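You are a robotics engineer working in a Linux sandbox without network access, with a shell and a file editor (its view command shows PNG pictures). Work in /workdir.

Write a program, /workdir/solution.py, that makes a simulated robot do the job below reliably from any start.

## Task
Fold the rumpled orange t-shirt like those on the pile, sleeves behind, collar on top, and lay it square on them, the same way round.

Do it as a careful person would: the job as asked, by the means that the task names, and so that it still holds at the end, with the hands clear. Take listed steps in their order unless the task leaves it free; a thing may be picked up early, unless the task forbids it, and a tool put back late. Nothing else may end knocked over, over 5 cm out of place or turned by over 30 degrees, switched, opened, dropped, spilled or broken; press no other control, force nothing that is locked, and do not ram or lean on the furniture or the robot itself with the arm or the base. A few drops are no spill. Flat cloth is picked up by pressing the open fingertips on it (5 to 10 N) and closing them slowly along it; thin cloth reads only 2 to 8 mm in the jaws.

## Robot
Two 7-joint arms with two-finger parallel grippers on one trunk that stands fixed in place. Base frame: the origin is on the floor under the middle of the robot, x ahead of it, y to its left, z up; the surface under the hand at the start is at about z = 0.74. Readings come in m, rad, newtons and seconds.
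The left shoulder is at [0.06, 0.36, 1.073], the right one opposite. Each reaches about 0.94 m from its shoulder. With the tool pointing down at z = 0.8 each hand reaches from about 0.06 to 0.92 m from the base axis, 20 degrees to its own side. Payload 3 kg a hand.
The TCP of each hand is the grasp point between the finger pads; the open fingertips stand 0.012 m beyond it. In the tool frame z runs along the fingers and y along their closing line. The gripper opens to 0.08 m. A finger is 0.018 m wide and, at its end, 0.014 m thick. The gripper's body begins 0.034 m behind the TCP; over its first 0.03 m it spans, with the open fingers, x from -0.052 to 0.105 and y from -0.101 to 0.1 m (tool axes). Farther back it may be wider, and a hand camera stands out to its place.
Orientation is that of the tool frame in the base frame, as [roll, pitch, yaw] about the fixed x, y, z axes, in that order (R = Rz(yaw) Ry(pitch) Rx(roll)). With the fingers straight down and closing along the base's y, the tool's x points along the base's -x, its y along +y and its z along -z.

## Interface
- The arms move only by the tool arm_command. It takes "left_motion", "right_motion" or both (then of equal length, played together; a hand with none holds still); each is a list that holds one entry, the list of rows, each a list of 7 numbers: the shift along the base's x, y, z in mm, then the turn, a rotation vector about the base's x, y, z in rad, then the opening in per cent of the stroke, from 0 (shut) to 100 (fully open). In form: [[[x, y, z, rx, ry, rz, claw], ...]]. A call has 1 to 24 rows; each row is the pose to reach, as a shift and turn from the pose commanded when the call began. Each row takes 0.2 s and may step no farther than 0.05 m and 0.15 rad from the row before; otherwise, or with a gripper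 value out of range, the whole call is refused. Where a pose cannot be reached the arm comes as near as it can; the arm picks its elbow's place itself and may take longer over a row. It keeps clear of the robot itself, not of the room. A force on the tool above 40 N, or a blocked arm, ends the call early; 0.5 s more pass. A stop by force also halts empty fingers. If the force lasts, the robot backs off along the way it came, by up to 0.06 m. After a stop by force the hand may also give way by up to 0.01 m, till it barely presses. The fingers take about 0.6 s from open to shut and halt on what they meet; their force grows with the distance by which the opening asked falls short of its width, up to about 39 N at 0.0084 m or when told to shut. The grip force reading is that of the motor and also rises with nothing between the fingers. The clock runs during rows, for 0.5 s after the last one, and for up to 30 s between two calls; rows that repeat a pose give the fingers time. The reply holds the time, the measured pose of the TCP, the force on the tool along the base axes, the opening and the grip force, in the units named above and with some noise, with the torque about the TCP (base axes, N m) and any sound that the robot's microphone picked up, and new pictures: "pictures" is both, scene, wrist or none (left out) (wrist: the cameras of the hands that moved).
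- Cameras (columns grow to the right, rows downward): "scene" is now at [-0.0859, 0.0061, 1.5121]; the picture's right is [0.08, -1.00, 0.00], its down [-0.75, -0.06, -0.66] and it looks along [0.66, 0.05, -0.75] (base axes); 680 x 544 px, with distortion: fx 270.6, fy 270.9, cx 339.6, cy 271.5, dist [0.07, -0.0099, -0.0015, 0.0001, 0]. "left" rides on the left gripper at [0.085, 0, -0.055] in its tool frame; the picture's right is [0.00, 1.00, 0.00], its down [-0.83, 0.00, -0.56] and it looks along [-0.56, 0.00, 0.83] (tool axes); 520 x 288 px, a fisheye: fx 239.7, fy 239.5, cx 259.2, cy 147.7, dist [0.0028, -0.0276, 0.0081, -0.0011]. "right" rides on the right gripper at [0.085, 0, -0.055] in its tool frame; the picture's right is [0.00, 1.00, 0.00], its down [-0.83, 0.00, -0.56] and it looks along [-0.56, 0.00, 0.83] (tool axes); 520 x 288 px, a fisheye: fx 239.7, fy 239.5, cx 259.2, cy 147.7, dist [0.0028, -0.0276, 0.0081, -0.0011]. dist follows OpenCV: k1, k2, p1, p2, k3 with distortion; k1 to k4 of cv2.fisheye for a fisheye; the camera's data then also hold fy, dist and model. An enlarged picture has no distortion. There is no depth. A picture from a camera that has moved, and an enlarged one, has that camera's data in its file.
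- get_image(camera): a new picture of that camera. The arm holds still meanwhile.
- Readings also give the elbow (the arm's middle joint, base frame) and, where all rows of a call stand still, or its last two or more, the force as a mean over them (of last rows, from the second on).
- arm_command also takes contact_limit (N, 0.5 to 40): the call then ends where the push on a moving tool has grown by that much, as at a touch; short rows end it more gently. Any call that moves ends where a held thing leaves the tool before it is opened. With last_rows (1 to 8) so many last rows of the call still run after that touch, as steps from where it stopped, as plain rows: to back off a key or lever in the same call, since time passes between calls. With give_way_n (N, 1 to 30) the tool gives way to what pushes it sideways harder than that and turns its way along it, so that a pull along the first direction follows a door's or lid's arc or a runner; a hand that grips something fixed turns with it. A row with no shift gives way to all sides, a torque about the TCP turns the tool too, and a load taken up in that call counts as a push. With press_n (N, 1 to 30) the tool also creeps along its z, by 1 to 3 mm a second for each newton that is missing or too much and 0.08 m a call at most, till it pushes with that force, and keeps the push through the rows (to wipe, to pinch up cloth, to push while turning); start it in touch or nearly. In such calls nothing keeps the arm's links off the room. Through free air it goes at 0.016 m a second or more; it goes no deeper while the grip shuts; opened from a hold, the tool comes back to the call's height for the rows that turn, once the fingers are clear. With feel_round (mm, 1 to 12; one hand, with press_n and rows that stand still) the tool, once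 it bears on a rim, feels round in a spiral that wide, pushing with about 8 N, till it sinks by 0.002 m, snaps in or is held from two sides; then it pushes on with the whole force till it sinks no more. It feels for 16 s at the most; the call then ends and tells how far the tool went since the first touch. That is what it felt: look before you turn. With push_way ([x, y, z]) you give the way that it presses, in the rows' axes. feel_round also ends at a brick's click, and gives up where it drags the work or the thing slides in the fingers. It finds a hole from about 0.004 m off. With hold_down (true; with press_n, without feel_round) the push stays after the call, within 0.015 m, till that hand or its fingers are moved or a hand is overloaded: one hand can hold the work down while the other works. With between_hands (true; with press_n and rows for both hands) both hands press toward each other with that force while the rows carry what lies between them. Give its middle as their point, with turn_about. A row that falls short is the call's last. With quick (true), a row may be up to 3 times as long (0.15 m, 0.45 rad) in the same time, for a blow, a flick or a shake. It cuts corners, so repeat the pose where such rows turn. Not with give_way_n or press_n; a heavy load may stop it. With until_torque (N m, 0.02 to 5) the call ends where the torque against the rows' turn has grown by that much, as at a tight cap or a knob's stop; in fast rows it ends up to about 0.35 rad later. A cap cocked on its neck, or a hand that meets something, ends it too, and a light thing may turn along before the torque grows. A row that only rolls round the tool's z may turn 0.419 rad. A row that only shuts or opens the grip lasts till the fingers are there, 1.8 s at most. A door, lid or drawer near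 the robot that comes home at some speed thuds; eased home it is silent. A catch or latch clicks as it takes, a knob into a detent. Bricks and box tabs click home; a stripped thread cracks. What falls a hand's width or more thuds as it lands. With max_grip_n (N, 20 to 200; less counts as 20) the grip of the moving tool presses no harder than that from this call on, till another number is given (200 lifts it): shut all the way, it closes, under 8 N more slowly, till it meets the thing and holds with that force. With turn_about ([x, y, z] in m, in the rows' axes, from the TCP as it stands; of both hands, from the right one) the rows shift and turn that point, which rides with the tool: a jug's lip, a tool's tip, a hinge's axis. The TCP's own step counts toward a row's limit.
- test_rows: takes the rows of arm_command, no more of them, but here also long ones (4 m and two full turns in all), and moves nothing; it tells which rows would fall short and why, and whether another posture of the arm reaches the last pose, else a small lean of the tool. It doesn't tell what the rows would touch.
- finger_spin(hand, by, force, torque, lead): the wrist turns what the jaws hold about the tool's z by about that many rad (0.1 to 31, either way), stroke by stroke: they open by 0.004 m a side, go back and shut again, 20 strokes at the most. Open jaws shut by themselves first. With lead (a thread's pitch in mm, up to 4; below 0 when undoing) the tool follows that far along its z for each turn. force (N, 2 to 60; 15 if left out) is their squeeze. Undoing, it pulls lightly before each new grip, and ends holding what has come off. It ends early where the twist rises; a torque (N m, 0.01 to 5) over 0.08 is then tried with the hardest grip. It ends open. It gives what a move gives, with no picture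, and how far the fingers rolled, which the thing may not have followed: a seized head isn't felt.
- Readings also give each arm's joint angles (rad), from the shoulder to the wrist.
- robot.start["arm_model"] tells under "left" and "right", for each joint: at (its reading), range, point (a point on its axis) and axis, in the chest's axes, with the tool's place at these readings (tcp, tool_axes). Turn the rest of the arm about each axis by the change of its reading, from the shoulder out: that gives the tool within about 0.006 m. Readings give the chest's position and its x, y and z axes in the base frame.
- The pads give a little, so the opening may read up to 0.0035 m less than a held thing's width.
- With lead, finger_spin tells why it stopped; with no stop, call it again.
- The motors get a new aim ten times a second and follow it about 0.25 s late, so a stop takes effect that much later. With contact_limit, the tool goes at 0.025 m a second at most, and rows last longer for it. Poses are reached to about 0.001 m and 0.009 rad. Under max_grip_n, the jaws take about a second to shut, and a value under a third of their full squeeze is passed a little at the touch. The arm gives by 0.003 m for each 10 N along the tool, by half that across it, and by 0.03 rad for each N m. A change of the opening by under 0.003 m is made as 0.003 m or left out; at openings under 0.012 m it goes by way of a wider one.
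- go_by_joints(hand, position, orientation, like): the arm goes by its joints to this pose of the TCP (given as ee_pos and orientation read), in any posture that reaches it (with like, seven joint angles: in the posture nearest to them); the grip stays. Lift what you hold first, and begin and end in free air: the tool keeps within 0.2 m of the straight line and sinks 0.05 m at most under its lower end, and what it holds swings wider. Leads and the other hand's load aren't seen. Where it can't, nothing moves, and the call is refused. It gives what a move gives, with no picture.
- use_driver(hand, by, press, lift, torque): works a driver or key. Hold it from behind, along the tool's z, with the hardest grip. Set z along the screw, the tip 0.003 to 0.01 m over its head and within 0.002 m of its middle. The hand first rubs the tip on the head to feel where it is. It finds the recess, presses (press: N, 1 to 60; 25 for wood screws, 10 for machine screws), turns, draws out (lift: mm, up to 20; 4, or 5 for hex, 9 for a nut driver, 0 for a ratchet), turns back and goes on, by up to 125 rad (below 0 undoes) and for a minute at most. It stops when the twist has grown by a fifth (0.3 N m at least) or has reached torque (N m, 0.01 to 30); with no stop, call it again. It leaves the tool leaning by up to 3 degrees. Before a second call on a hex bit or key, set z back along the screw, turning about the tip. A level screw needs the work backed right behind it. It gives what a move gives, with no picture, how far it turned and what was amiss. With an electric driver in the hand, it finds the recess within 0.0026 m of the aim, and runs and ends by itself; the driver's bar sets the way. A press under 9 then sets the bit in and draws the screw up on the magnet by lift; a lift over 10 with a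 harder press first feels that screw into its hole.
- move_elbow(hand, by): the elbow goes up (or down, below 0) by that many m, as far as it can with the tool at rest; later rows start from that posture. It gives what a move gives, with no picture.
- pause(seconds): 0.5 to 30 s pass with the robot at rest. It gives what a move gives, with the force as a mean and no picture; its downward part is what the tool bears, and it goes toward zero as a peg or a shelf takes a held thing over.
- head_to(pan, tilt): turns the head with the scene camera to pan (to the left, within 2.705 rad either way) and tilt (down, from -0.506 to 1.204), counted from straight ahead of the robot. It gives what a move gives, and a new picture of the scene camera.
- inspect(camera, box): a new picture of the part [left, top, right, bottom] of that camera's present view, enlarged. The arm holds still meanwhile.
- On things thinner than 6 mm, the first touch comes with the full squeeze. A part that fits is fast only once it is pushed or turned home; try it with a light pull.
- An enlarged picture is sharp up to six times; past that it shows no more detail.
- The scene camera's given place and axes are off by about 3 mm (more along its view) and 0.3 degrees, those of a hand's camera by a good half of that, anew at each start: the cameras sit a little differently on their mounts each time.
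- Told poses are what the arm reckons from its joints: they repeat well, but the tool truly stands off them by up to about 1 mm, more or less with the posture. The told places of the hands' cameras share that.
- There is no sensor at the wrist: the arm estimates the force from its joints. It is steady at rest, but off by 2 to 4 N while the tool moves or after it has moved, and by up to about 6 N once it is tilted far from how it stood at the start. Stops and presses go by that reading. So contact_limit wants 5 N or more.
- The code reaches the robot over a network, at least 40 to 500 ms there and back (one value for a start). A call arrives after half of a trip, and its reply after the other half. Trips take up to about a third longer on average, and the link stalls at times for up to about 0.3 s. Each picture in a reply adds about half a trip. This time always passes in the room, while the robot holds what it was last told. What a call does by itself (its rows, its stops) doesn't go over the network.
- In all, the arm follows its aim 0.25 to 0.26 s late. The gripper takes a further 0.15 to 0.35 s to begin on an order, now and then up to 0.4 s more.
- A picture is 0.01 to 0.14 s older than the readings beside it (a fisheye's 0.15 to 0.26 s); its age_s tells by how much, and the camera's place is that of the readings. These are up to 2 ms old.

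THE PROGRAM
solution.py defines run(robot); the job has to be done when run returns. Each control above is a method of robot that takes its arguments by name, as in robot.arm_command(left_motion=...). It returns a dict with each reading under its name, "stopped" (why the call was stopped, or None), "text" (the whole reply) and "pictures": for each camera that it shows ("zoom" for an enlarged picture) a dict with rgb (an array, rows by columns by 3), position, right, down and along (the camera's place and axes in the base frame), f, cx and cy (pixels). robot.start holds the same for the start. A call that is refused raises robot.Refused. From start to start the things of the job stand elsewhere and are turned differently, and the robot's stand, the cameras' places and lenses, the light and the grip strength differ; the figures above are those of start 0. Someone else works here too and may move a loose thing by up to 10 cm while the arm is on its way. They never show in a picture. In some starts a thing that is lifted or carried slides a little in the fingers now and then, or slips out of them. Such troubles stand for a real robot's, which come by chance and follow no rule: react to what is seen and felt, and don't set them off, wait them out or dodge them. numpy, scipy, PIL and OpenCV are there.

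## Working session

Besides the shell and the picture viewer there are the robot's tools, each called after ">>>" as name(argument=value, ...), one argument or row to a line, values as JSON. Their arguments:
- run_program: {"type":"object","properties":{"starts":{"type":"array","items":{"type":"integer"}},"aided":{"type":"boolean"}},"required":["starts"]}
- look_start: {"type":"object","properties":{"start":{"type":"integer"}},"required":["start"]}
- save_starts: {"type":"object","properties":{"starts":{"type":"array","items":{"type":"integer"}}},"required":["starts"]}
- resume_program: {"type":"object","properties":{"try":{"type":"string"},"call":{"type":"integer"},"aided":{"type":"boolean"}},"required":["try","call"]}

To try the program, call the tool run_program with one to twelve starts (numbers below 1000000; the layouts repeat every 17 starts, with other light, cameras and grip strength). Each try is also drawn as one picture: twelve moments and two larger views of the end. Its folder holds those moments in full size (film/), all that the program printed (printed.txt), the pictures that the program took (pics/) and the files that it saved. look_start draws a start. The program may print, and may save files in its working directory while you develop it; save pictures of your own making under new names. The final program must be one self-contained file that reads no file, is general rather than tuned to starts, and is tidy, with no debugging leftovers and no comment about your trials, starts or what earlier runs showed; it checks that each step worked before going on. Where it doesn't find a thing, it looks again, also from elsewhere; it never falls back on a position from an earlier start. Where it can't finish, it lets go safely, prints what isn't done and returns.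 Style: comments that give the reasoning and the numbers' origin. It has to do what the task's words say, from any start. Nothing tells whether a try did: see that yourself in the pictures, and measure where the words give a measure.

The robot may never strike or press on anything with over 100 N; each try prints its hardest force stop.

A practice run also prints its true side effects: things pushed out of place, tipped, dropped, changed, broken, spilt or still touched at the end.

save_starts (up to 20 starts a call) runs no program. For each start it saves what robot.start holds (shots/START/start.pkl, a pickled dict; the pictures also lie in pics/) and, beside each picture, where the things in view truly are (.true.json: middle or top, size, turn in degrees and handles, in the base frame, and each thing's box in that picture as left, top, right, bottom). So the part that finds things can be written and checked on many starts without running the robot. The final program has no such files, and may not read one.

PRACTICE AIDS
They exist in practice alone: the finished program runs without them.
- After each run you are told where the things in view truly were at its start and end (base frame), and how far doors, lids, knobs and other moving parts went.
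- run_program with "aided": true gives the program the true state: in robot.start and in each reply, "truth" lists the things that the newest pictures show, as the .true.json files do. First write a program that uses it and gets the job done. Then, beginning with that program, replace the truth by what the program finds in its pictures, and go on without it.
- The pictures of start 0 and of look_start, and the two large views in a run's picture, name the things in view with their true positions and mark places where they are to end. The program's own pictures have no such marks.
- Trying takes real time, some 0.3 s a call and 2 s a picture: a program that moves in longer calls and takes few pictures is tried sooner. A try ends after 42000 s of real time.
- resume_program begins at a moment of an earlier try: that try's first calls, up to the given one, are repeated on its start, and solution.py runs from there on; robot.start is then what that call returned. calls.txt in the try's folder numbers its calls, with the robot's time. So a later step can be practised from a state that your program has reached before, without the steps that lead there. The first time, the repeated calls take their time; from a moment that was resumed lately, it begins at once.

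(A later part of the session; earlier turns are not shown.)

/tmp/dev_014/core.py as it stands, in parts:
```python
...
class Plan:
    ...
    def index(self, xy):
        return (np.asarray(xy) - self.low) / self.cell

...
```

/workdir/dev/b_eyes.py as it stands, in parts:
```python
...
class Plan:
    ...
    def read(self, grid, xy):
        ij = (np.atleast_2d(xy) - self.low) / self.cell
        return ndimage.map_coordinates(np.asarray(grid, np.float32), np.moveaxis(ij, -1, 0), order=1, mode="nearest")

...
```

View /workdir/pics/a.png

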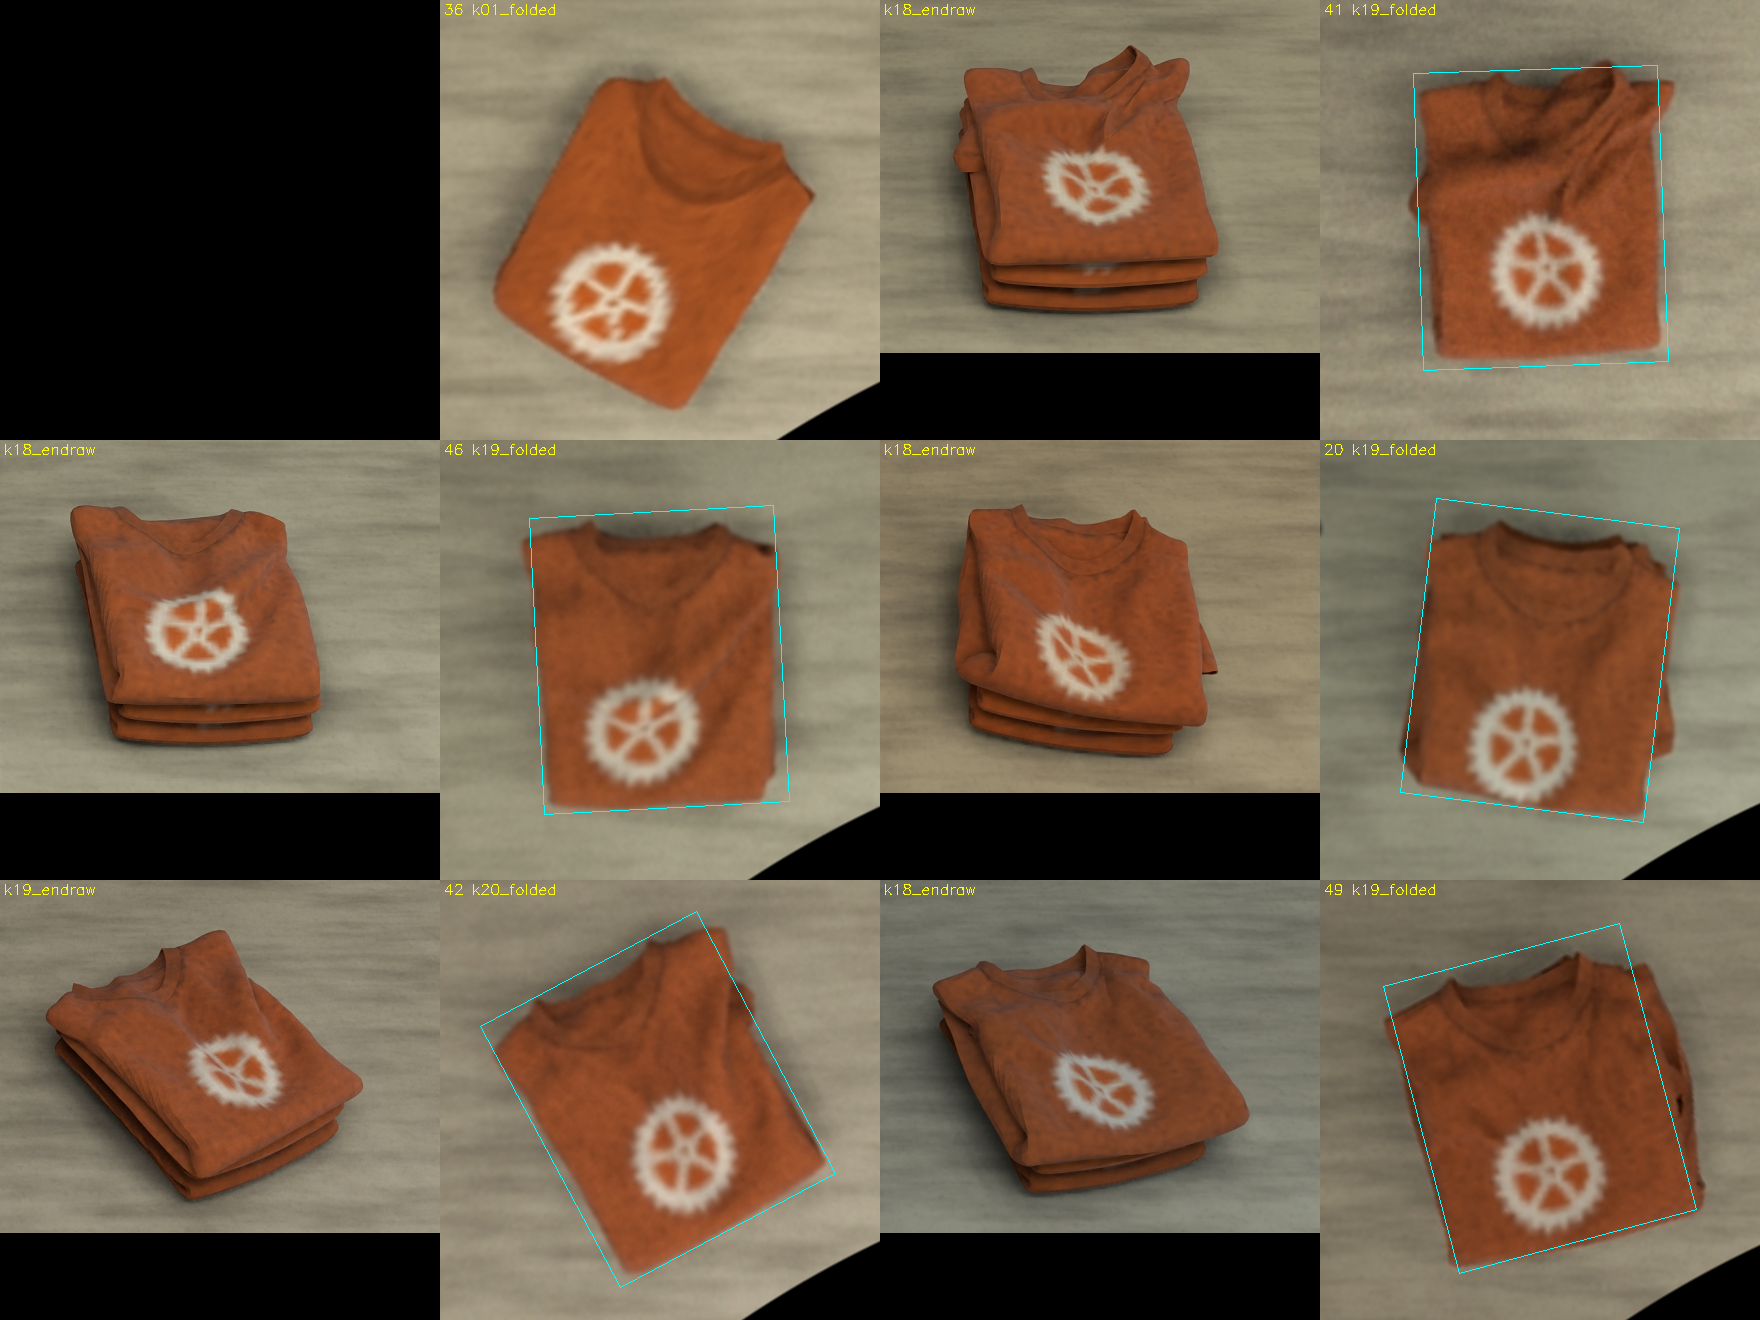

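```bash
cd /workdir; for s in 17 22 26; do echo "== $s"; grep -v "^      T" runs/034_start$s/full.txt | sed -n '/^lift/,$p' | cut -c1-420 | head -24; done; echo == 49; grep -v "^      T" runs/034_start49/full.txt | grep -B3 -A6 "passed its limit" | cut -c1-300
```

```text
== 17
lift 0.062 -0.069 0.207 -0.007 [0.0023, 0.0028]
[3355s t=222.9] 13 rows   | l [0.608, 0.1102, 1.2035] err=4 yaw=-1.56 lean=0.28 F=[0.2, -2.7, -1.9] gap=0.0021 g=20.8 q=[2.2, -0.7, -1.4, 1.7, -0.5, 1.4, -0.8] | r [0.6097, -0.0244, 1.2041] err=3 yaw=1.58 lean=0.28 F=[-0.7, 2.4, -1.8] gap=0.0028 g=21.1 q=[0.5, 0.2, -0.0, 1.5, 0.3, 1.3, -1.2]
   elbow left [2.211, -0.714, -1.435, 1.679, -0.511, 1.374, -0.764]
   elbow now [2.196, -0.274, -1.696, 1.705, -0.023, 1.267, -1.077] None t: 224.3
left_ee_pos: [0.6077, 0.1101, 1.203]
left_orientation: [-3.14, 0.283, 1.583]
left_wrist_force: [1.4, -1.3, -1.3]
left_moment: [-0.23, 0.06, -0.01]
left_finger_gap: 0.0021
left_grip_force: 20.
[3391s t=225.7] 4 rows   | l [0.6077, 0.1104, 1.2031] err=0 yaw=-1.56 lean=0.28 F=[2.0, -1.1, -0.2] gap=0.0021 g=21.0 q=[2.2, -0.3, -1.7, 1.7, -0.0, 1.3, -1.1] | r [0.609, -0.0238, 1.2044] err=1 yaw=1.58 lean=0.28 F=[-1.3, 0.3, -1.8] gap=0.0028 g=21.4 q=[0.5, 0.2, -0.0, 1.5, 0.3, 1.3, -1.2]
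   keep 14 look [([0.487, -0.365], -56.0, 0), ([0.483, -0.37], -57.0, 0)]
lower end -0.033 width 0.161 z -0.008
[3409s t=226.9] 1 rows   | l [0.608, 0.11, 1.2135] err=0 yaw=-1.56 lean=0.28 F=[0.3, -1.5, -4.3] gap=0.0021 g=20.8 q=[2.2, -0.3, -1.7, 1.7, -0.0, 1.3, -1.1] | r [0.6096, -0.0239, 1.2021] err=1 yaw=1.58 lean=0.28 F=[-1.2, 0.7, 0.9] gap=0.0028 g=21.4 q=[0.5, 0.2, -0.0, 1.6, 0.3, 1.3, -1.2]
[3428s t=228.3] 4 rows   | l [0.6081, 0.1101, 1.2132] err=0 yaw=-1.56 lean=0.28 F=[0.0, -2.0, -4.4] gap=0.0021 g=20.9 q=[2.2, -0.3, -1.7, 1.7, -0.0, 1.3, -1.1] | r [0.6097, -0.0239, 1.2016] err=1 yaw=1.59 lean=0.28 F=[-1.1, 0.7, 0.9] gap=0.0028 g=20.8 q=[0.5, 0.2, -0.0, 1.5, 0.3, 1.3, -1.2]
   keep 15 look [([0.487, -0.365], -56.0, 0), ([0.483, -0.37], -57.0, 0)]
lower end -0.017 width 0.164 z -0.011
   keep 16 wraw [([0.487, -0.365], -56.0, 0), ([0.483, -0.37], -57.0, 0)]
   keep 17 wraw [([0.487, -0.365], -56.0, 0), ([0.483, -0.37], -57.0, 0)]
   keep 18 raw [([0.487, -0.365], -56.0, 0), ([0.483, -0.37], -57.0, 0)]
[3478s t=231.2] 11 rows  NOT DONE | l [0.5447, -0.1212, 1.2131] err=134 yaw=-0.96 lean=0.30 F=[1.9, -8.8, -1.9] gap=0.0021 g=21.3 q=[2.9, -0.8, -1.6, 1.4, -0.8, 1.4, 0.0] | r [0.5899, -0.2718, 1.2011] err=89 yaw=2.18 lean=0.28 F=[-2.8, 9.5, 1.0] gap=0.0028 g=21.1 q=[0.3, -0.0, -0.2, 1.8, 0.3, 1.5, -2.0]
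   !! None | left hand out of reach, approached as far as the arm can: row 6 (row 6: joint 1 at its end (1 is at the shoulder); short by 0.044 m and 0.07 rad)
RESTART a hand fell short of its place
[3551s t=237.7] 23 rows   | r [0.5515, -0.3843, 1.1002] err=5 yaw=0.50 lean=0.00 F=[1.2, -2.0, 0.2] gap=0.0368 g=0.0 q=[0.1, -0.2, -0.2, 2.2, -0.0, 1.1, -0.5]
== 22
lift 0.062 -0.064 0.194 -0.018 [0.0025, 0.0025]
[3523s t=242.8] 13 rows   | l [0.6176, 0.1008, 1.2044] err=1 yaw=-1.60 lean=0.50 F=[-1.7, 1.2, 0.1] gap=0.0025 g=18.7 q=[2.2, -0.9, -1.4, 1.7, -0.5, 1.3, -0.8] | r [0.6132, -0.04, 1.2024] err=3 yaw=1.54 lean=0.50 F=[0.2, 0.4, 0.2] gap=0.0025 g=20.7 q=[0.5, 0.1, -0.1, 1.7, 0.5, 1.2, -1.3]
   elbow left [2.197, -0.899, -1.379, 1.719, -0.531, 1.26, -0.789]
   elbow now [2.206, -0.237, -1.784, 1.738, 0.255, 1.176, -1.288] None t: 244.8
left_ee_pos: [0.6182, 0.1013, 1.2035]
left_orientation: [3.14, 0.503, 1.536]
left_wrist_force: [-2.7, 1.3, 0.2]
left_moment: [0.18, -0.08, 0.18]
left_finger_gap: 0.0025
left_grip_force: 18.6

[3574s t=246.5] 4 rows   | l [0.6182, 0.1012, 1.2033] err=0 yaw=-1.61 lean=0.50 F=[-2.8, 1.2, 0.1] gap=0.0025 g=19.0 q=[2.2, -0.2, -1.8, 1.7, 0.3, 1.2, -1.3] | r [0.6129, -0.0397, 1.2023] err=0 yaw=1.54 lean=0.50 F=[-0.2, 2.4, -0.4] gap=0.0025 g=21.2 q=[0.5, 0.1, -0.1, 1.7, 0.5, 1.2, -1.3]
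   keep 13 look [([0.563, -0.286], -55.0, 0), ([0.559, -0.29], -55.0, 0)]
lower end -0.021 width 0.142 z -0.001
[3607s t=249.0] 1 rows   | l [0.6181, 0.1013, 1.2112] err=1 yaw=-1.60 lean=0.50 F=[-1.7, 1.5, -0.2] gap=0.0025 g=18.8 q=[2.2, -0.2, -1.8, 1.7, 0.2, 1.2, -1.3] | r [0.6139, -0.0385, 1.2002] err=1 yaw=1.54 lean=0.50 F=[0.5, 0.3, -1.1] gap=0.0025 g=21.1 q=[0.5, 0.1, -0.1, 1.7, 0.5, 1.2, -1.3]
[3627s t=250.8] 4 rows   | l [0.618, 0.1015, 1.2114] err=0 yaw=-1.61 lean=0.50 F=[-1.5, 1.4, -0.2] gap=0.0025 g=18.8 q=[2.2, -0.2, -1.8, 1.7, 0.2, 1.2, -1.3] | r [0.6138, -0.0386, 1.2003] err=0 yaw=1.54 lean=0.50 F=[0.4, 0.4, -1.0] gap=0.0025 g=20.9 q=[0.5, 0.1, -0.1, 1.7, 0.5, 1.2, -1.3]
   keep 14 look [([0.563, -0.286], -55.0, 0), ([0.559, -0.29], -55.0, 0)]
lower end -0.017 width 0.136 z 0.005
   keep 15 wraw [([0.563, -0.286], -55.0, 0), ([0.559, -0.29], -55.0, 0)]
   keep 16 wraw [([0.563, -0.286], -55.0, 0), ([0.559, -0.29], -55.0, 0)]
   keep 17 raw [([0.563, -0.286], -55.0, 0), ([0.559, -0.29], -55.0, 0)]
[3708s t=256.8] 11 rows  NOT DONE | l [0.5816, -0.1417, 1.2105] err=25 yaw=-0.93 lean=0.50 F=[-2.4, -0.3, -0.7] gap=0.0025 g=19.6 q=[2.9, -0.8, -1.7, 1.5, -0.8, 1.1, 0.2] | r [0.6611, -0.2787, 1.1994] err=1 yaw=2.21 lean=0.50 F=[-0.6, 0.9, 0.1] gap=0.0025 g=21.4 q=[0.2, 0.4, -0.3, 1.2, 0.5, 1.9, -2.2]
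   !! None | left hand out of reach, approached as far as the arm can: row 8 (row 8: joint 1 at its end (1 is at the shoulder); short by 0.025 m and 0.07 rad)
RESTART a hand fell short of its place
== 26
lift 0.062 -0.08 0.207 -0.033 [0.0023, 0.0066]
[3069s t=197.9] 13 rows   | l [0.6154, 0.1218, 1.2048] err=2 yaw=-1.63 lean=0.28 F=[1.3, 0.5, -1.1] gap=0.0023 g=19.8 q=[2.2, -0.7, -1.5, 1.6, -0.5, 1.4, -0.9] | r [0.6078, -0.0125, 1.2038] err=3 yaw=1.52 lean=0.28 F=[-1.5, 1.9, -2.2] gap=0.0031 g=20.0 q=[0.6, 0.2, -0.2, 1.5, 0.3, 1.3, -1.1]
   elbow left [2.229, -0.719, -1.459, 1.635, -0.503, 1.417, -0.855]
   elbow now [2.674, -0.122, -2.297, 1.656, 0.178, 1.326, -1.293] None t: 200.0
left_ee_pos: [0.616, 0.1218, 1.2045]
left_orientation: [-3.136, 0.276, 1.516]
left_wrist_force: [0.6, 1.6, -2.1]
left_moment: [-0.38, 0.16, -0.05]
left_finger_gap: 0.0023
left_grip_force: 20.
[3108s t=201.3] 4 rows   | l [0.6161, 0.122, 1.2042] err=0 yaw=-1.63 lean=0.28 F=[0.5, 1.4, -2.3] gap=0.0023 g=19.7 q=[2.7, -0.1, -2.3, 1.7, 0.2, 1.3, -1.3] | r [0.6078, -0.0126, 1.2034] err=0 yaw=1.51 lean=0.27 F=[-1.7, 0.2, -2.3] gap=0.0031 g=20.2 q=[0.6, 0.2, -0.2, 1.5, 0.3, 1.3, -1.1]
   keep 13 look [([0.454, -0.344], -73.0, 0), ([0.453, -0.34], -75.0, 0)]
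lower end -0.005 width 0.146 z -0.0
[3125s t=202.5] 1 rows   | l [0.6153, 0.122, 1.2076] err=0 yaw=-1.63 lean=0.28 F=[0.0, 0.9, -1.8] gap=0.0023 g=19.8 q=[2.7, -0.1, -2.3, 1.7, 0.2, 1.3, -1.3] | r [0.6088, -0.0117, 1.2055] err=1 yaw=1.52 lean=0.28 F=[-2.1, 0.9, -0.9] gap=0.0031 g=20.0 q=[0.6, 0.2, -0.2, 1.5, 0.3, 1.3, -1.1]
[3139s t=203.9] 4 rows   | l [0.615, 0.1218, 1.2078] err=0 yaw=-1.63 lean=0.28 F=[0.1, 1.0, -1.8] gap=0.0023 g=20.5 q=[2.7, -0.1, -2.3, 1.7, 0.2, 1.3, -1.3] | r [0.6087, -0.0116, 1.2056] err=0 yaw=1.51 lean=0.28 F=[-2.3, 1.0, -1.1] gap=0.0031 g=19.7 q=[0.6, 0.2, -0.2, 1.5, 0.3, 1.3, -1.1]
   keep 14 look [([0.454, -0.344], -73.0, 0), ([0.453, -0.34], -75.0, 0)]
lower end -0.004 width 0.146 z 0.007
   keep 15 wraw [([0.454, -0.344], -73.0, 0), ([0.453, -0.34], -75.0, 0)]
   keep 16 wraw [([0.454, -0.344], -73.0, 0), ([0.453, -0.34], -75.0, 0)]
   keep 17 raw [([0.454, -0.344], -73.0, 0), ([0.453, -0.34], -75.0, 0)]
[3201s t=206.9] 12 rows  NOT DONE | l [0.5515, -0.1154, 1.2082] err=140 yaw=-1.25 lean=0.30 F=[1.0, 0.7, -1.5] gap=0.0023 g=20.3 q=[2.9, -0.8, -1.6, 1.4, -0.7, 1.4, -0.2] | r [0.5735, -0.2555, 1.2054] err=123 yaw=1.89 lean=0.28 F=[0.3, 0.9, 0.4] gap=0.0031 g=19.7 q=[0.5, -0.1, -0.3, 1.9, 0.2, 1.4, -1.7]
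   !! None | left hand out of reach, approached as far as the arm can: row 6 (row 6: joint 1 at its end (1 is at the shoulder); short by 0.012 m and 0.0 rad)
RESTART a hand fell short of its place
[3299s t=212.5] 22 rows   | r [0.5503, -0.3798, 1.1005] err=0 yaw=0.50 lean=0.00 F=[0.2, 1.2, 0.0] gap=0.0371 g=0.1 q=[0.3, -0.2, -0.3, 2.2, -0.1, 1.1, -0.5]
== 49
folded [ 0.499 -0.293] 15.3 [0.178 0.214] top 0.774 print [ 0.001 -0.056] fill 0.963 juts [0.002 0.001 0.007 0.001] [([0.5, -0.293], -75.0, 0), ([0.499, -0.288], -76.0, 0)]
[2968s t=188.1] 7 rows   | r [0.498, -0.2929, 0.8111] err=1 yaw=1.80 lean=0.00 F=[0.4, 0.3, 0.6] gap=0.0355 g=0.1 q=[0.4, 0.3, -0.2, 2.6, 0.2, 0.3, -1.8]
[2979s t=192.4] 24 rows {'contact_limit': 5} NOT DONE | r [0.4987, -0.2925, 0.7906] err=14 yaw=1.80 lean=0.00 F=[0.2, 0.2, 1.2] gap=0.0355 g=0.0 q=[0.4, 0.3, -0.2, 2.6, 0.3, 0.3, -1.8]
   !! stopped in row 18 (right hand): the force on the tool passed its limit at 40 N (the readings are from after the stop); the commanded pose is now the measured one | stops so far: 1, the hardest at 40 N / stopped in row 18 (right hand): the force on the tool passed its limit at 40 N (the reading
[2985s t=194.1] 4 rows {'press_n': 8, 'push_way': [0, 0, -1]}  | r [0.4987, -0.2924, 0.788] err=3 yaw=1.80 lean=0.00 F=[-1.5, -0.5, 6.6] gap=0.0355 g=0.0 q=[0.4, 0.3, -0.2, 2.6, 0.3, 0.3, -1.8]
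felt 0.776 6.6
[2994s t=197.6] 13 rows   | r [0.5504, -0.3805, 1.0978] err=2 yaw=0.50 lean=0.00 F=[-0.2, 1.0, -1.3] gap=0.0355 g=0.0 q=[0.3, -0.2, -0.3, 2.2, -0.1, 1.1, -0.5]
[3010s t=201.4] 15 rows   | l [0.3856, 0.1597, 0.7631] err=1 yaw=-1.61 lean=0.00 F=[-1.1, -0.8, 0.3] gap=0.0355 g=0.1 q=[0.5, 0.3, 0.0, 2.7, -0.1, 0.1, -1.0] | r [0.3795, -0.0009, 0.7633] err=0 yaw=1.54 lean=0.00 F=[0.4, 1.3, 0.7] gap=0.0355 g=0.1 q=[0.8, 0.5, 0.0, 2.4, -0.0, 0.3, -0.7]
[3044s t=203.0] 4 rows {'press_n': 8, 'push_way': [0, 0, -1]}  | l [0.3862, 0.1597, 0.7567] err=6 yaw=-1.60 lean=0.00 F=[-2.3, 1.1, 4.8] gap=0.0355 g=0.2 q=[0.5, 0.4, 0.0, 2.7, -0.1, 0.1, -0.9] | r [0.3796, -0.0004, 0.7563] err=7 yaw=1.54 lean=0.00 F=[-0.5, -0.9, 4.1] gap=0.0355 g=0.1 q=[0.8, 0.5, 0
[3076s t=204.7] 4 rows {'press_n': 8, 'push_way': [0, 0, -1]}  | l [0.3861, 0.1594, 0.7564] err=0 yaw=-1.60 lean=0.01 F=[-0.6, 0.5, 7.1] gap=0.0355 g=0.1 q=[0.5, 0.4, 0.0, 2.7, -0.1, 0.1, -0.9] | r [0.3798, -0.0001, 0.7559] err=1 yaw=1.54 lean=0.00 F=[-1.3, -0.3, 6.8] gap=0.0355 g=0.1 q=[0.8, 0.5, 0
```

```bash
cd /workdir; cat > dev/t6.py <<'EOF'
import sys,glob,re,ast,numpy as np,math
for run in sys.argv[1:]:
  for d in sorted(glob.glob(f'/workdir/runs/{run}_start*')):
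    L=open(d+'/full.txt').read().split('\n')
    var=[l for l in L if l.startswith('VAR')]
    print('==',d.split('/')[-1],var[0][:150] if var else '')
    lastT=None
    for l in L:
        if l.startswith('      T'):
            m=re.match(r'\s+T (\[\[.*\]\]) (\[.*?\]) (\w+) ([\d.]+)',l); lastT=(np.array(ast.literal_eval(m[1])),np.array(ast.literal_eval(m[2])))
        if l.startswith('lift') and lastT is not None:
            c,n=lastT; hem=c[:2,:2].mean(0); v=n[:2]-hem; v/=np.linalg.norm(v); u=np.array([-v[1],v[0]])
            print('  strip',[(round(float((p[:2]-hem)@u),3),round(float((p[:2]-hem)@v),3)) for p in c],l[:70])
        if l.startswith('REL'): print('  ',l[4:l.index('top')+9])
EOF
python3 dev/t6.py 030 034 2>&1 | cut -c1-220 | head -130
```

```text
== 030_start34 
Traceback (most recent call last):
  File "/workdir/dev/t6.py", line 10, in <module>
    m=re.match(r'\s+T (\[\[.*\]\]) (\[.*?\]) (\w+) ([\d.]+)',l); lastT=(np.array(ast.literal_eval(m[1])),np.array(ast.literal_eval(m[2])))
                                                                                                  ~^^^
TypeError: 'NoneType' object is not subscriptable
```

```bash
cd /workdir; grep "^      T" runs/030_start34/full.txt | head -3; sed -i 's/m=re.match(r.\\s+T (\\\[\\\[.\*\\\]\\\]) (\\\[.\*?\\\]) (\\w+) (\[\\d.\]+).,l)/m=re.match(r"\\s+T (\\[\\[.*\\]\\]) (\\[.*?\\])",l)/' dev/t6.py; grep "m=re" dev/t6.py; python3 dev/t6.py 030 034 2>&1 | cut -c1-200 | head -130
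```

```text
      T [[0.558, -0.084, 0.742], [0.646, -0.058, 0.742], [0.674, -0.029, 0.741], [0.494, -0.064, 0.741]] [0.601, 0.077, 0.742] 0.2 0.813
      T [[0.558, -0.084, 0.742], [0.646, -0.058, 0.742], [0.674, -0.029, 0.741], [0.494, -0.064, 0.741]] [0.601, 0.077, 0.742] 0.2 0.813
      T [[0.558, -0.084, 0.742], [0.646, -0.058, 0.742], [0.674, -0.029, 0.741], [0.494, -0.064, 0.741]] [0.601, 0.077, 0.742] 0.2 0.813
            m=re.match(r"\s+T (\[\[.*\]\]) (\[.*?\])",l); lastT=(np.array(ast.literal_eval(m[1])),np.array(ast.literal_eval(m[2])))
== 030_start34 
  strip [(-0.019, 0.0), (0.019, -0.0), (0.037, 0.33), (-0.057, 0.279)] lift 0.074 -0.066 -0.004 [0.0059, 0.0031]
   hang [(0.003, 0.108, 0.029), (0.026, 0.126, 0.022), (-0.084, 0.119, 0.321), (0.089, 0.129, 0.316), (0.007, 0.052, 0.411)] top 1.212
   drawn [(0.007, 0.064, 0.01), (0.008, 0.069, 0.025), (-0.094, -0.111, 0.116), (0.085, -0.083, 0.117), (0.002, -0.153, 0.218)] top 1.023
   landed [(0.008, 0.063, 0.01), (0.007, 0.068, 0.025), (-0.069, 0.031, 0.0), (0.075, 0.017, 0.011), (-0.001, 0.038, 0.031)] top 0.824
   end [(0.009, 0.064, 0.009), (0.006, 0.07, 0.021), (-0.069, 0.031, 0.001), (0.076, 0.016, 0.013), (0.013, 0.087, 0.002)] top 0.82 
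== 030_start35 
  strip [(-0.024, 0.0), (0.024, -0.0), (0.038, 0.292), (-0.057, 0.304)] lift 0.074 -0.066 0.0 [0.0021, 0.0032]
   hang [(0.027, 0.115, 0.034), (-0.063, 0.112, 0.005), (-0.079, 0.106, 0.281), (0.076, 0.098, 0.308), (0.014, 0.068, 0.42)] top 1.21 
   drawn [(0.023, 0.052, 0.015), (-0.089, 0.067, 0.008), (-0.078, -0.1, 0.082), (0.075, -0.116, 0.108), (0.008, -0.135, 0.227)] top 1.02 
   landed [(0.023, 0.051, 0.009), (-0.095, 0.069, 0.005), (-0.069, -0.051, 0.017), (0.094, -0.008, 0.016), (0.002, 0.048, 0.03)] top 0.824
   end [(0.023, 0.052, 0.009), (-0.093, 0.068, 0.002), (-0.07, -0.052, 0.017), (0.094, -0.009, 0.017), (0.002, 0.086, 0.001)] top 0.825
== 030_start36 
  strip [(-0.037, 0.001), (0.037, -0.001), (0.039, 0.291), (-0.065, 0.321)] lift 0.084 -0.067 -0.002 [0.0029, 0.0083]
   hang [(0.018, 0.116, 0.037), (-0.024, 0.121, 0.022), (-0.061, 0.129, 0.317), (0.13, 0.099, 0.336), (0.02, 0.073, 0.413)] top 1.213
   drawn [(0.02, 0.068, 0.015), (-0.037, 0.072, 0.01), (-0.065, -0.082, 0.117), (0.12, -0.111, 0.134), (0.011, -0.132, 0.22)] top 1.02 
   landed [(0.02, 0.066, 0.008), (-0.039, 0.072, 0.009), (-0.086, 0.023, 0.013), (0.102, 0.031, 0.007), (0.004, 0.054, 0.027)] top 0.821
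   end [(0.019, 0.067, 0.009), (-0.038, 0.072, 0.009), (-0.086, 0.023, 0.014), (0.102, 0.031, 0.011), (0.005, 0.1, 0.001)] top 0.821
== 030_start37 
  strip [(-0.105, -0.009), (0.105, 0.009), (0.11, 0.275), (-0.035, 0.285)] lift 0.084 -0.057 -0.008 [0.0057, 0.0026]
   hang [(-0.005, 0.118, 0.03), (-0.083, 0.166, 0.04), (-0.128, 0.086, 0.347), (0.075, 0.119, 0.322), (0.024, 0.037, 0.397)] top 1.207
   drawn [(0.007, 0.079, 0.021), (-0.104, 0.072, -0.035), (-0.125, -0.129, 0.15), (0.07, -0.089, 0.124), (0.023, -0.169, 0.205)] top 1.009
   landed [(0.006, 0.077, 0.011), (-0.101, 0.073, -0.038), (-0.12, 0.073, -0.026), (0.052, 0.02, 0.014), (0.02, 0.035, 0.042)] top 0.841
   end [(0.005, 0.077, 0.011), (-0.101, 0.073, -0.039), (-0.119, 0.072, -0.026), (0.052, 0.02, 0.014), (0.015, 0.042, 0.036)] top 0.85 
== 030_start38 
== 030_start40 
  strip [(-0.029, -0.005), (0.029, 0.005), (0.039, 0.293), (-0.041, 0.345)] lift 0.075 -0.066 0.002 [0.0033, 0.0026]
== 030_start41 
  strip [(-0.018, -0.004), (0.018, 0.004), (0.023, 0.337), (-0.063, 0.288)] lift 0.074 -0.074 -0.001 [0.0034, 0.0072]
   hang [(0.045, 0.127, -0.001), (0.001, 0.115, 0.027), (-0.08, 0.106, 0.325), (0.101, 0.07, 0.272), (-0.009, 0.081, 0.415)] top 1.212
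   drawn [(0.047, 0.1, 0.014), (-0.027, 0.079, 0.024), (-0.081, -0.1, 0.126), (0.108, -0.138, 0.073), (-0.013, -0.127, 0.219)] top 1.016
   landed [(0.045, 0.093, 0.015), (-0.03, 0.078, 0.016), (-0.078, 0.023, 0.01), (0.112, -0.046, -0.011), (-0.009, 0.059, 0.025)] top 0.822
   end [(0.041, 0.095, 0.015), (-0.03, 0.079, 0.017), (-0.079, 0.021, 0.013), (0.109, -0.046, -0.013), (-0.008, 0.089, 0.017)] top 0.824
== 030_start42 
  strip [(-0.021, -0.003), (0.021, 0.003), (0.041, 0.309), (-0.06, 0.311)] lift 0.074 -0.071 -0.005 [0.0019, 0.0021]
   hang [(0.005, 0.083, 0.014), (-0.018, 0.17, 0.032), (-0.075, 0.097, 0.328), (0.048, 0.12, 0.299), (0.009, 0.036, 0.396)] top 1.203
   drawn [(0.023, 0.082, 0.01), (-0.019, 0.084, 0.018), (-0.068, -0.102, 0.128), (0.039, -0.091, 0.102), (0.01, -0.171, 0.203)] top 1.008
   landed [(0.023, 0.082, 0.009), (-0.02, 0.083, 0.018), (-0.041, 0.031, 0.009), (0.036, -0.026, 0.009), (0.01, 0.056, 0.038)] top 0.834
   end [(0.023, 0.082, 0.009), (-0.02, 0.083, 0.017), (-0.041, 0.031, 0.01), (0.036, -0.026, 0.009), (-0.0, 0.074, 0.018)] top 0.827
== 030_start46 
  strip [(-0.046, -0.005), (0.046, 0.005), (0.045, 0.311), (-0.06, 0.312)] lift 0.079 -0.069 -0.002 [0.0022, 0.0077]
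   hang [(-0.002, 0.126, 0.042), (0.0, 0.114, 0.02), (-0.056, 0.1, 0.322), (0.119, 0.101, 0.34), (0.018, 0.059, 0.418)] top 1.217
   drawn [(0.017, 0.08, 0.015), (-0.019, 0.073, 0.015), (-0.055, -0.109, 0.121), (0.112, -0.11, 0.133), (0.01, -0.145, 0.225)] top 1.027
   landed [(0.013, 0.078, 0.008), (-0.021, 0.071, 0.012), (-0.084, -0.0, 0.009), (0.054, 0.056, 0.008), (-0.001, 0.041, 0.032)] top 0.822
   end [(0.013, 0.078, 0.008), (-0.021, 0.071, 0.012), (-0.084, -0.0, 0.01), (0.054, 0.056, 0.009), (-0.002, 0.057, 0.031)] top 0.839
== 030_start48 
  strip [(-0.028, -0.002), (0.028, 0.002), (0.064, 0.31), (-0.057, 0.325)] lift 0.075 -0.065 -0.038 [0.002, 0.002]
   hang [(0.068, 0.135, 0.009), (-0.061, 0.13, 0.019), (-0.078, 0.118, 0.293), (0.122, 0.087, 0.279), (0.011, 0.051, 0.412)] top 1.207
   drawn [(0.067, 0.075, 0.009), (-0.059, 0.061, 0.027), (-0.076, -0.094, 0.096), (0.117, -0.115, 0.079), (0.009, -0.151, 0.223)] top 1.02 
   landed [(0.067, 0.074, 0.01), (-0.056, 0.063, 0.009), (-0.072, -0.028, 0.017), (0.106, -0.052, -0.005), (0.006, 0.039, 0.032)] top 0.832
   end [(0.067, 0.075, 0.007), (-0.056, 0.064, 0.01), (-0.072, -0.029, 0.017), (0.105, -0.052, -0.005), (0.003, 0.085, 0.001)] top 0.818
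== 030_start49 
  strip [(-0.022, 0.002), (0.022, -0.002), (0.033, 0.293), (-0.076, 0.316)] lift 0.074 -0.075 -0.028 [0.005, 0.004]
   hang [(0.006, 0.103, 0.031), (-0.044, 0.12, -0.002), (-0.09, 0.109, 0.283), (0.104, 0.102, 0.322), (-0.007, 0.07, 0.409)] top 1.208
   drawn [(0.007, 0.074, 0.021), (-0.041, 0.101, 0.01), (-0.085, -0.094, 0.08), (0.094, -0.101, 0.123), (-0.015, -0.134, 0.214)] top 1.013
   landed [(0.011, 0.074, 0.015), (-0.042, 0.1, 0.011), (-0.09, -0.043, 0.018), (0.09, 0.016, 0.011), (-0.017, 0.047, 0.024)] top 0.823
   end [(0.01, 0.075, 0.014), (-0.038, 0.099, 0.011), (-0.091, -0.043, 0.017), (0.091, 0.016, 0.012), (-0.017, 0.052, 0.029)] top 0.837
== 030_start50 
  strip [(-0.033, 0.007), (0.033, -0.007), (0.05, 0.293), (-0.075, 0.324)] lift 0.082 -0.067 -0.043 [0.0032, 0.0025]
   hang [(0.023, 0.086, 0.027), (-0.034, 0.099, 0.007), (-0.102, 0.097, 0.293), (0.094, 0.114, 0.325), (0.001, 0.071, 0.421)] top 1.212
   drawn [(0.041, 0.084, 0.021), (-0.025, 0.087, 0.02), (-0.106, -0.098, 0.094), (0.088, -0.089, 0.127), (-0.008, -0.129, 0.228)] top 1.019
   landed [(0.042, 0.082, 0.019), (-0.024, 0.089, 0.017), (-0.117, -0.034, 0.011), (0.072, 0.03, 0.008), (-0.006, 0.053, 0.035)] top 0.825
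   end [(0.043, 0.085, 0.013), (-0.022, 0.09, 0.016), (-0.117, -0.036, 0.01), (0.072, 0.029, 0.009), (-0.007, 0.089, 0.021)] top 0.825
== 034_start17 VAR 0 {'pin': 0.062, 'pin_lean': 0.28, 'deep': 0.005, 'splay': 0.28, 'spread': 0.01, 'land': 0.068, 'back': 0.45, 'rounds': 5}
  strip [(-0.029, -0.006), (0.029, 0.006), (0.037, 0.29), (-0.042, 0.296)] lift 0.062 -0.069 0.207 -0.007 [0.0023, 0.0028]
== 034_start20 VAR 3 {'spread': 0.024, 'splay': 0.42, 'back': 0.45, 'rounds': 5}
  strip [(-0.024, -0.003), (0.024, 0.003), (0.052, 0.317), (-0.061, 0.311)] lift 0.076 -0.073 0.195 -0.005 [0.0022, 0.004]
   hang [(0.019, 0.105, 0.022), (-0.053, 0.127, 0.005), (-0.124, 0.109, 0.281), (0.11, 0.101, 0.313), (-0.005, 0.071, 0.41)] top 1.203
   drawn [(0.011, 0.072, 0.022), (-0.058, 0.099, 0.02), (-0.113, -0.092, 0.079), (0.107, -0.093, 0.114), (-0.007, -0.128, 0.217)] top 1.007
   landed [(0.013, 0.071, 0.02), (-0.055, 0.092, 0.02), (-0.104, -0.046, 0.002), (0.084, 0.006, 0.01), (-0.008, 0.054, 0.029)] top 0.829
   end [(0.013, 0.072, 0.02), (-0.056, 0.096, 0.015), (-0.105, -0.046, 0.003), (0.084, 0.006, 0.011), (0.002, 0.086, 0.017)] top 0.829
== 034_start21 VAR 4 {'pin': 0.062, 'pin_lean': 0.28, 'deep': 0.005, 'splay': 0.28, 'spread': 0.01, 'land': 0.068, 'back': 0.25, 'rounds': 5}
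  strip [(-0.033, -0.001), (0.033, 0.001), (0.044, 0.324), (-0.058, 0.316)] lift 0.062 -0.076 0.2 -0.03 [0.0023, 0.0023]
   hang [(-0.024, 0.098, 0.037), (-0.008, 0.119, 0.025), (0.014, 0.085, 0.35), (0.078, 0.111, 0.35), (0.008, 0.043, 0.38)] top 1.208
   drawn [(-0.034, 0.071, 0.011), (-0.045, 0.095, 0.019), (0.011, -0.122, 0.149), (0.078, -0.091, 0.143), (0.002, -0.183, 0.161)] top 1.008
   landed [(-0.034, 0.071, 0.009), (-0.044, 0.095, 0.019), (0.005, 0.008, 0.023), (0.056, 0.038, 0.013), (-0.019, 0.049, 0.053)] top 0.849
   end [(-0.034, 0.071, 0.01), (-0.042, 0.096, 0.018), (0.006, 0.006, 0.023), (0.058, 0.033, 0.015), (-0.026, 0.058, 0.028)] top 0.839
== 034_start22 VAR 5 {'pin': 0.062, 'pin_lean': 0.28, 'deep': 0.005, 'splay': 0.5, 'spread': 0.016, 'land': 0.068, 'back': 0.25, 'rounds': 5}
  strip [(-0.033, -0.001), (0.033, 0.001), (0.055, 0.292), (-0.051, 0.284)] lift 0.062 -0.064 0.194 -0.018 [0.0025, 0.0025]
== 034_start26 VAR 9 {'pin': 0.062, 'pin_lean': 0.28, 'deep': 0.005, 'splay': 0.28, 'spread': 0.01, 'land': 0.068, 'back': 0.45, 'rounds': 5}
  strip [(-0.037, 0.003), (0.037, -0.003), (0.058, 0.303), (-0.02, 0.31)] lift 0.062 -0.08 0.207 -0.033 [0.0023, 0.0066]
== 034_start28 VAR 11 {'pin': 0.062, 'pin_lean': 0.28, 'deep': 0.005, 'splay': 0.5, 'spread': 0.016, 'land': 0.068, 'back': 0.45, 'rounds': 5}
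  strip [(-0.031, 0.004), (0.031, -0.004), (0.005, 0.289), (-0.053, 0.33)] lift 0.062 -0.073 0.198 -0.033 [0.002, 0.0023]
   hang [(0.04, 0.093, 0.038), (-0.067, 0.107, 0.0), (-0.029, 0.116, 0.254), (0.096, 0.118, 0.348), (0.009, 0.053, 0.389)] top 1.209
   drawn [(0.052, 0.065, 0.012), (-0.07, 0.099, 0.008), (-0.041, -0.092, 0.056), (0.06, -0.072, 0.15), (-0.011, -0.147, 0.2)] top 1.013
   landed [(0.053, 0.064, 0.006), (-0.072, 0.097, 0.008), (-0.059, -0.066, 0.012), (0.024, 0.039, 0.005), (-0.027, 0.058, 0.021)] top 0.832
   end [(0.053, 0.065, 0.008), (-0.072, 0.097, 0.008), (-0.059, -0.066, 0.012), (0.024, 0.039, 0.005), (-0.026, 0.058, 0.017)] top 0.832
== 034_start35 VAR 1 {'pin': 0.062, 'pin_lean': 0.28, 'deep': 0.005, 'splay': 0.5, 'spread': 0.016, 'land': 0.068, 'back': 0.45, 'rounds': 5}
  strip [(-0.026, -0.002), (0.026, 0.002), (-0.003, 0.288), (-0.064, 0.293)] lift 0.062 -0.073 0.192 -0.018 [0.0023, 0.0023]
   hang [(-0.01, 0.096, 0.041), (-0.059, 0.117, -0.003), (-0.045, 0.138, 0.244), (0.092, 0.102, 0.339), (-0.008, 0.052, 0.406)] top 1.211
   drawn [(-0.0, 0.063, 0.025), (-0.079, 0.105, 0.011), (-0.047, -0.06, 0.047), (0.086, -0.101, 0.14), (-0.014, -0.147, 0.212)] top 1.017
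   landed [(0.005, 0.065, 0.018), (-0.089, 0.107, 0.005), (-0.039, -0.066, 0.004), (0.081, 0.01, 0.018), (-0.015, 0.037, 0.031)] top 0.836
   end [(0.004, 0.065, 0.019), (-0.089, 0.107, 0.006), (-0.039, -0.066, 0.004), (0.081, 0.01, 0.019), (-0.014, 0.036, 0.025)] top 0.835
== 034_start36 VAR 2 {'spread': 0.02, 'narrow': 0.02, 'back': 0.45, 'rounds': 5}
== 034_start41 VAR 7 {'spread': 0.02, 'narrow': 0.02, 'back': 0.25, 'rounds': 5}
  strip [(-0.022, -0.005), (0.022, 0.005), (0.037, 0.318), (-0.087, 0.294)] lift 0.081 -0.07 0.205 -0.022 [0.0041, 0.0067]
   hang [(0.062, 0.156, 0.034), (0.008, 0.103, 0.034), (-0.053, 0.102, 0.339), (0.133, 0.079, 0.337), (-0.003, 0.076, 0.42)] top 1.219
   drawn [(0.031, 0.084, 0.011), (-0.019, 0.08, 0.015), (-0.057, -0.103, 0.141), (0.113, -0.096, 0.119), (-0.009, -0.123, 0.224)] top 1.022
   landed [(0.031, 0.083, 0.01), (-0.019, 0.079, 0.008), (-0.057, 0.064, 0.005), (0.104, 0.011, 0.003), (-0.008, 0.058, 0.029)] top 0.823
   end [(0.029, 0.082, 0.011), (-0.019, 0.08, 0.008), (-0.057, 0.064, 0.008), (0.104, 0.013, 0.005), (-0.017, 0.1, 0.005)] top 0.823
== 034_start42 VAR 8 {'spread': 0.024, 'splay': 0.42, 'back': 0.25, 'rounds': 5}
  strip [(-0.043, -0.004), (0.043, 0.004), (0.053, 0.328), (-0.056, 0.315)] lift 0.077 -0.065 0.199 0.004 [0.006, 0.0024]
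   hang [(0.029, 0.134, 0.027), (0.012, 0.116, 0.043), (-0.095, 0.102, 0.331), (0.065, 0.097, 0.34), (0.015, 0.068, 0.424)] top 1.215
   drawn [(0.032, 0.074, 0.015), (-0.014, 0.059, 0.017), (-0.106, -0.101, 0.134), (0.056, -0.111, 0.142), (0.009, -0.129, 0.23)] top 1.024
   landed [(0.031, 0.074, 0.007), (-0.014, 0.06, 0.01), (-0.101, 0.048, 0.002), (0.068, 0.028, 0.007), (0.013, 0.053, 0.037)] top 0.835
   end [(0.03, 0.074, 0.007), (-0.013, 0.06, 0.009), (-0.101, 0.046, 0.003), (0.068, 0.028, 0.008), (0.002, 0.102, 0.005)] top 0.82 
== 034_start46 VAR 12 {'spread': 0.02, 'narrow': 0.02, 'back': 0.45, 'rounds': 5}
  strip [(-0.028, 0.004), (0.028, -0.004), (0.035, 0.293), (-0.046, 0.304)] lift 0.076 -0.066 0.197 -0.01 [0.0022, 0.0066]
   hang [(0.028, 0.14, 0.034), (-0.008, 0.126, 0.022), (-0.029, 0.131, 0.318), (0.093, 0.1, 0.326), (0.017, 0.066, 0.419)] top 1.217
   drawn [(0.016, 0.079, 0.019), (-0.021, 0.081, 0.012), (-0.048, -0.077, 0.118), (0.073, -0.102, 0.129), (0.008, -0.132, 0.228)] top 1.029
   landed [(0.017, 0.078, 0.018), (-0.022, 0.081, 0.013), (-0.036, 0.008, 0.016), (0.079, 0.025, 0.019), (-0.001, 0.048, 0.035)] top 0.831
   end [(0.016, 0.078, 0.017), (-0.022, 0.081, 0.011), (-0.034, 0.006, 0.017), (0.08, 0.024, 0.019), (0.003, 0.096, 0.007)] top 0.821
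== 034_start49 VAR 15 {'spread': 0.024, 'splay': 0.42, 'back': 0.45, 'rounds': 5}
  strip [(-0.031, 0.004), (0.031, -0.004), (0.065, 0.305), (-0.067, 0.316)] lift 0.081 -0.066 0.205 -0.012 [0.003, 0.0065]
   hang [(0.026, 0.143, 0.034), (-0.053, 0.104, 0.004), (-0.118, 0.092, 0.293), (0.115, 0.076, 0.32), (0.001, 0.074, 0.415)] top 1.213
   drawn [(0.02, 0.069, 0.012), (-0.104, 0.085, -0.004), (-0.115, -0.126, 0.092), (0.112, -0.118, 0.12), (-0.002, -0.126, 0.22)] top 1.017
   landed [(0.02, 0.068, 0.01), (-0.106, 0.086, -0.01), (-0.106, -0.008, -0.001), (0.083, 0.043, 0.005), (-0.003, 0.056, 0.031)] top 0.826
   end [(0.019, 0.068, 0.01), (-0.106, 0.086, -0.013), (-0.105, -0.007, -0.003), (0.083, 0.043, 0.008), (-0.007, 0.094, 0.004)] top 0.819
```

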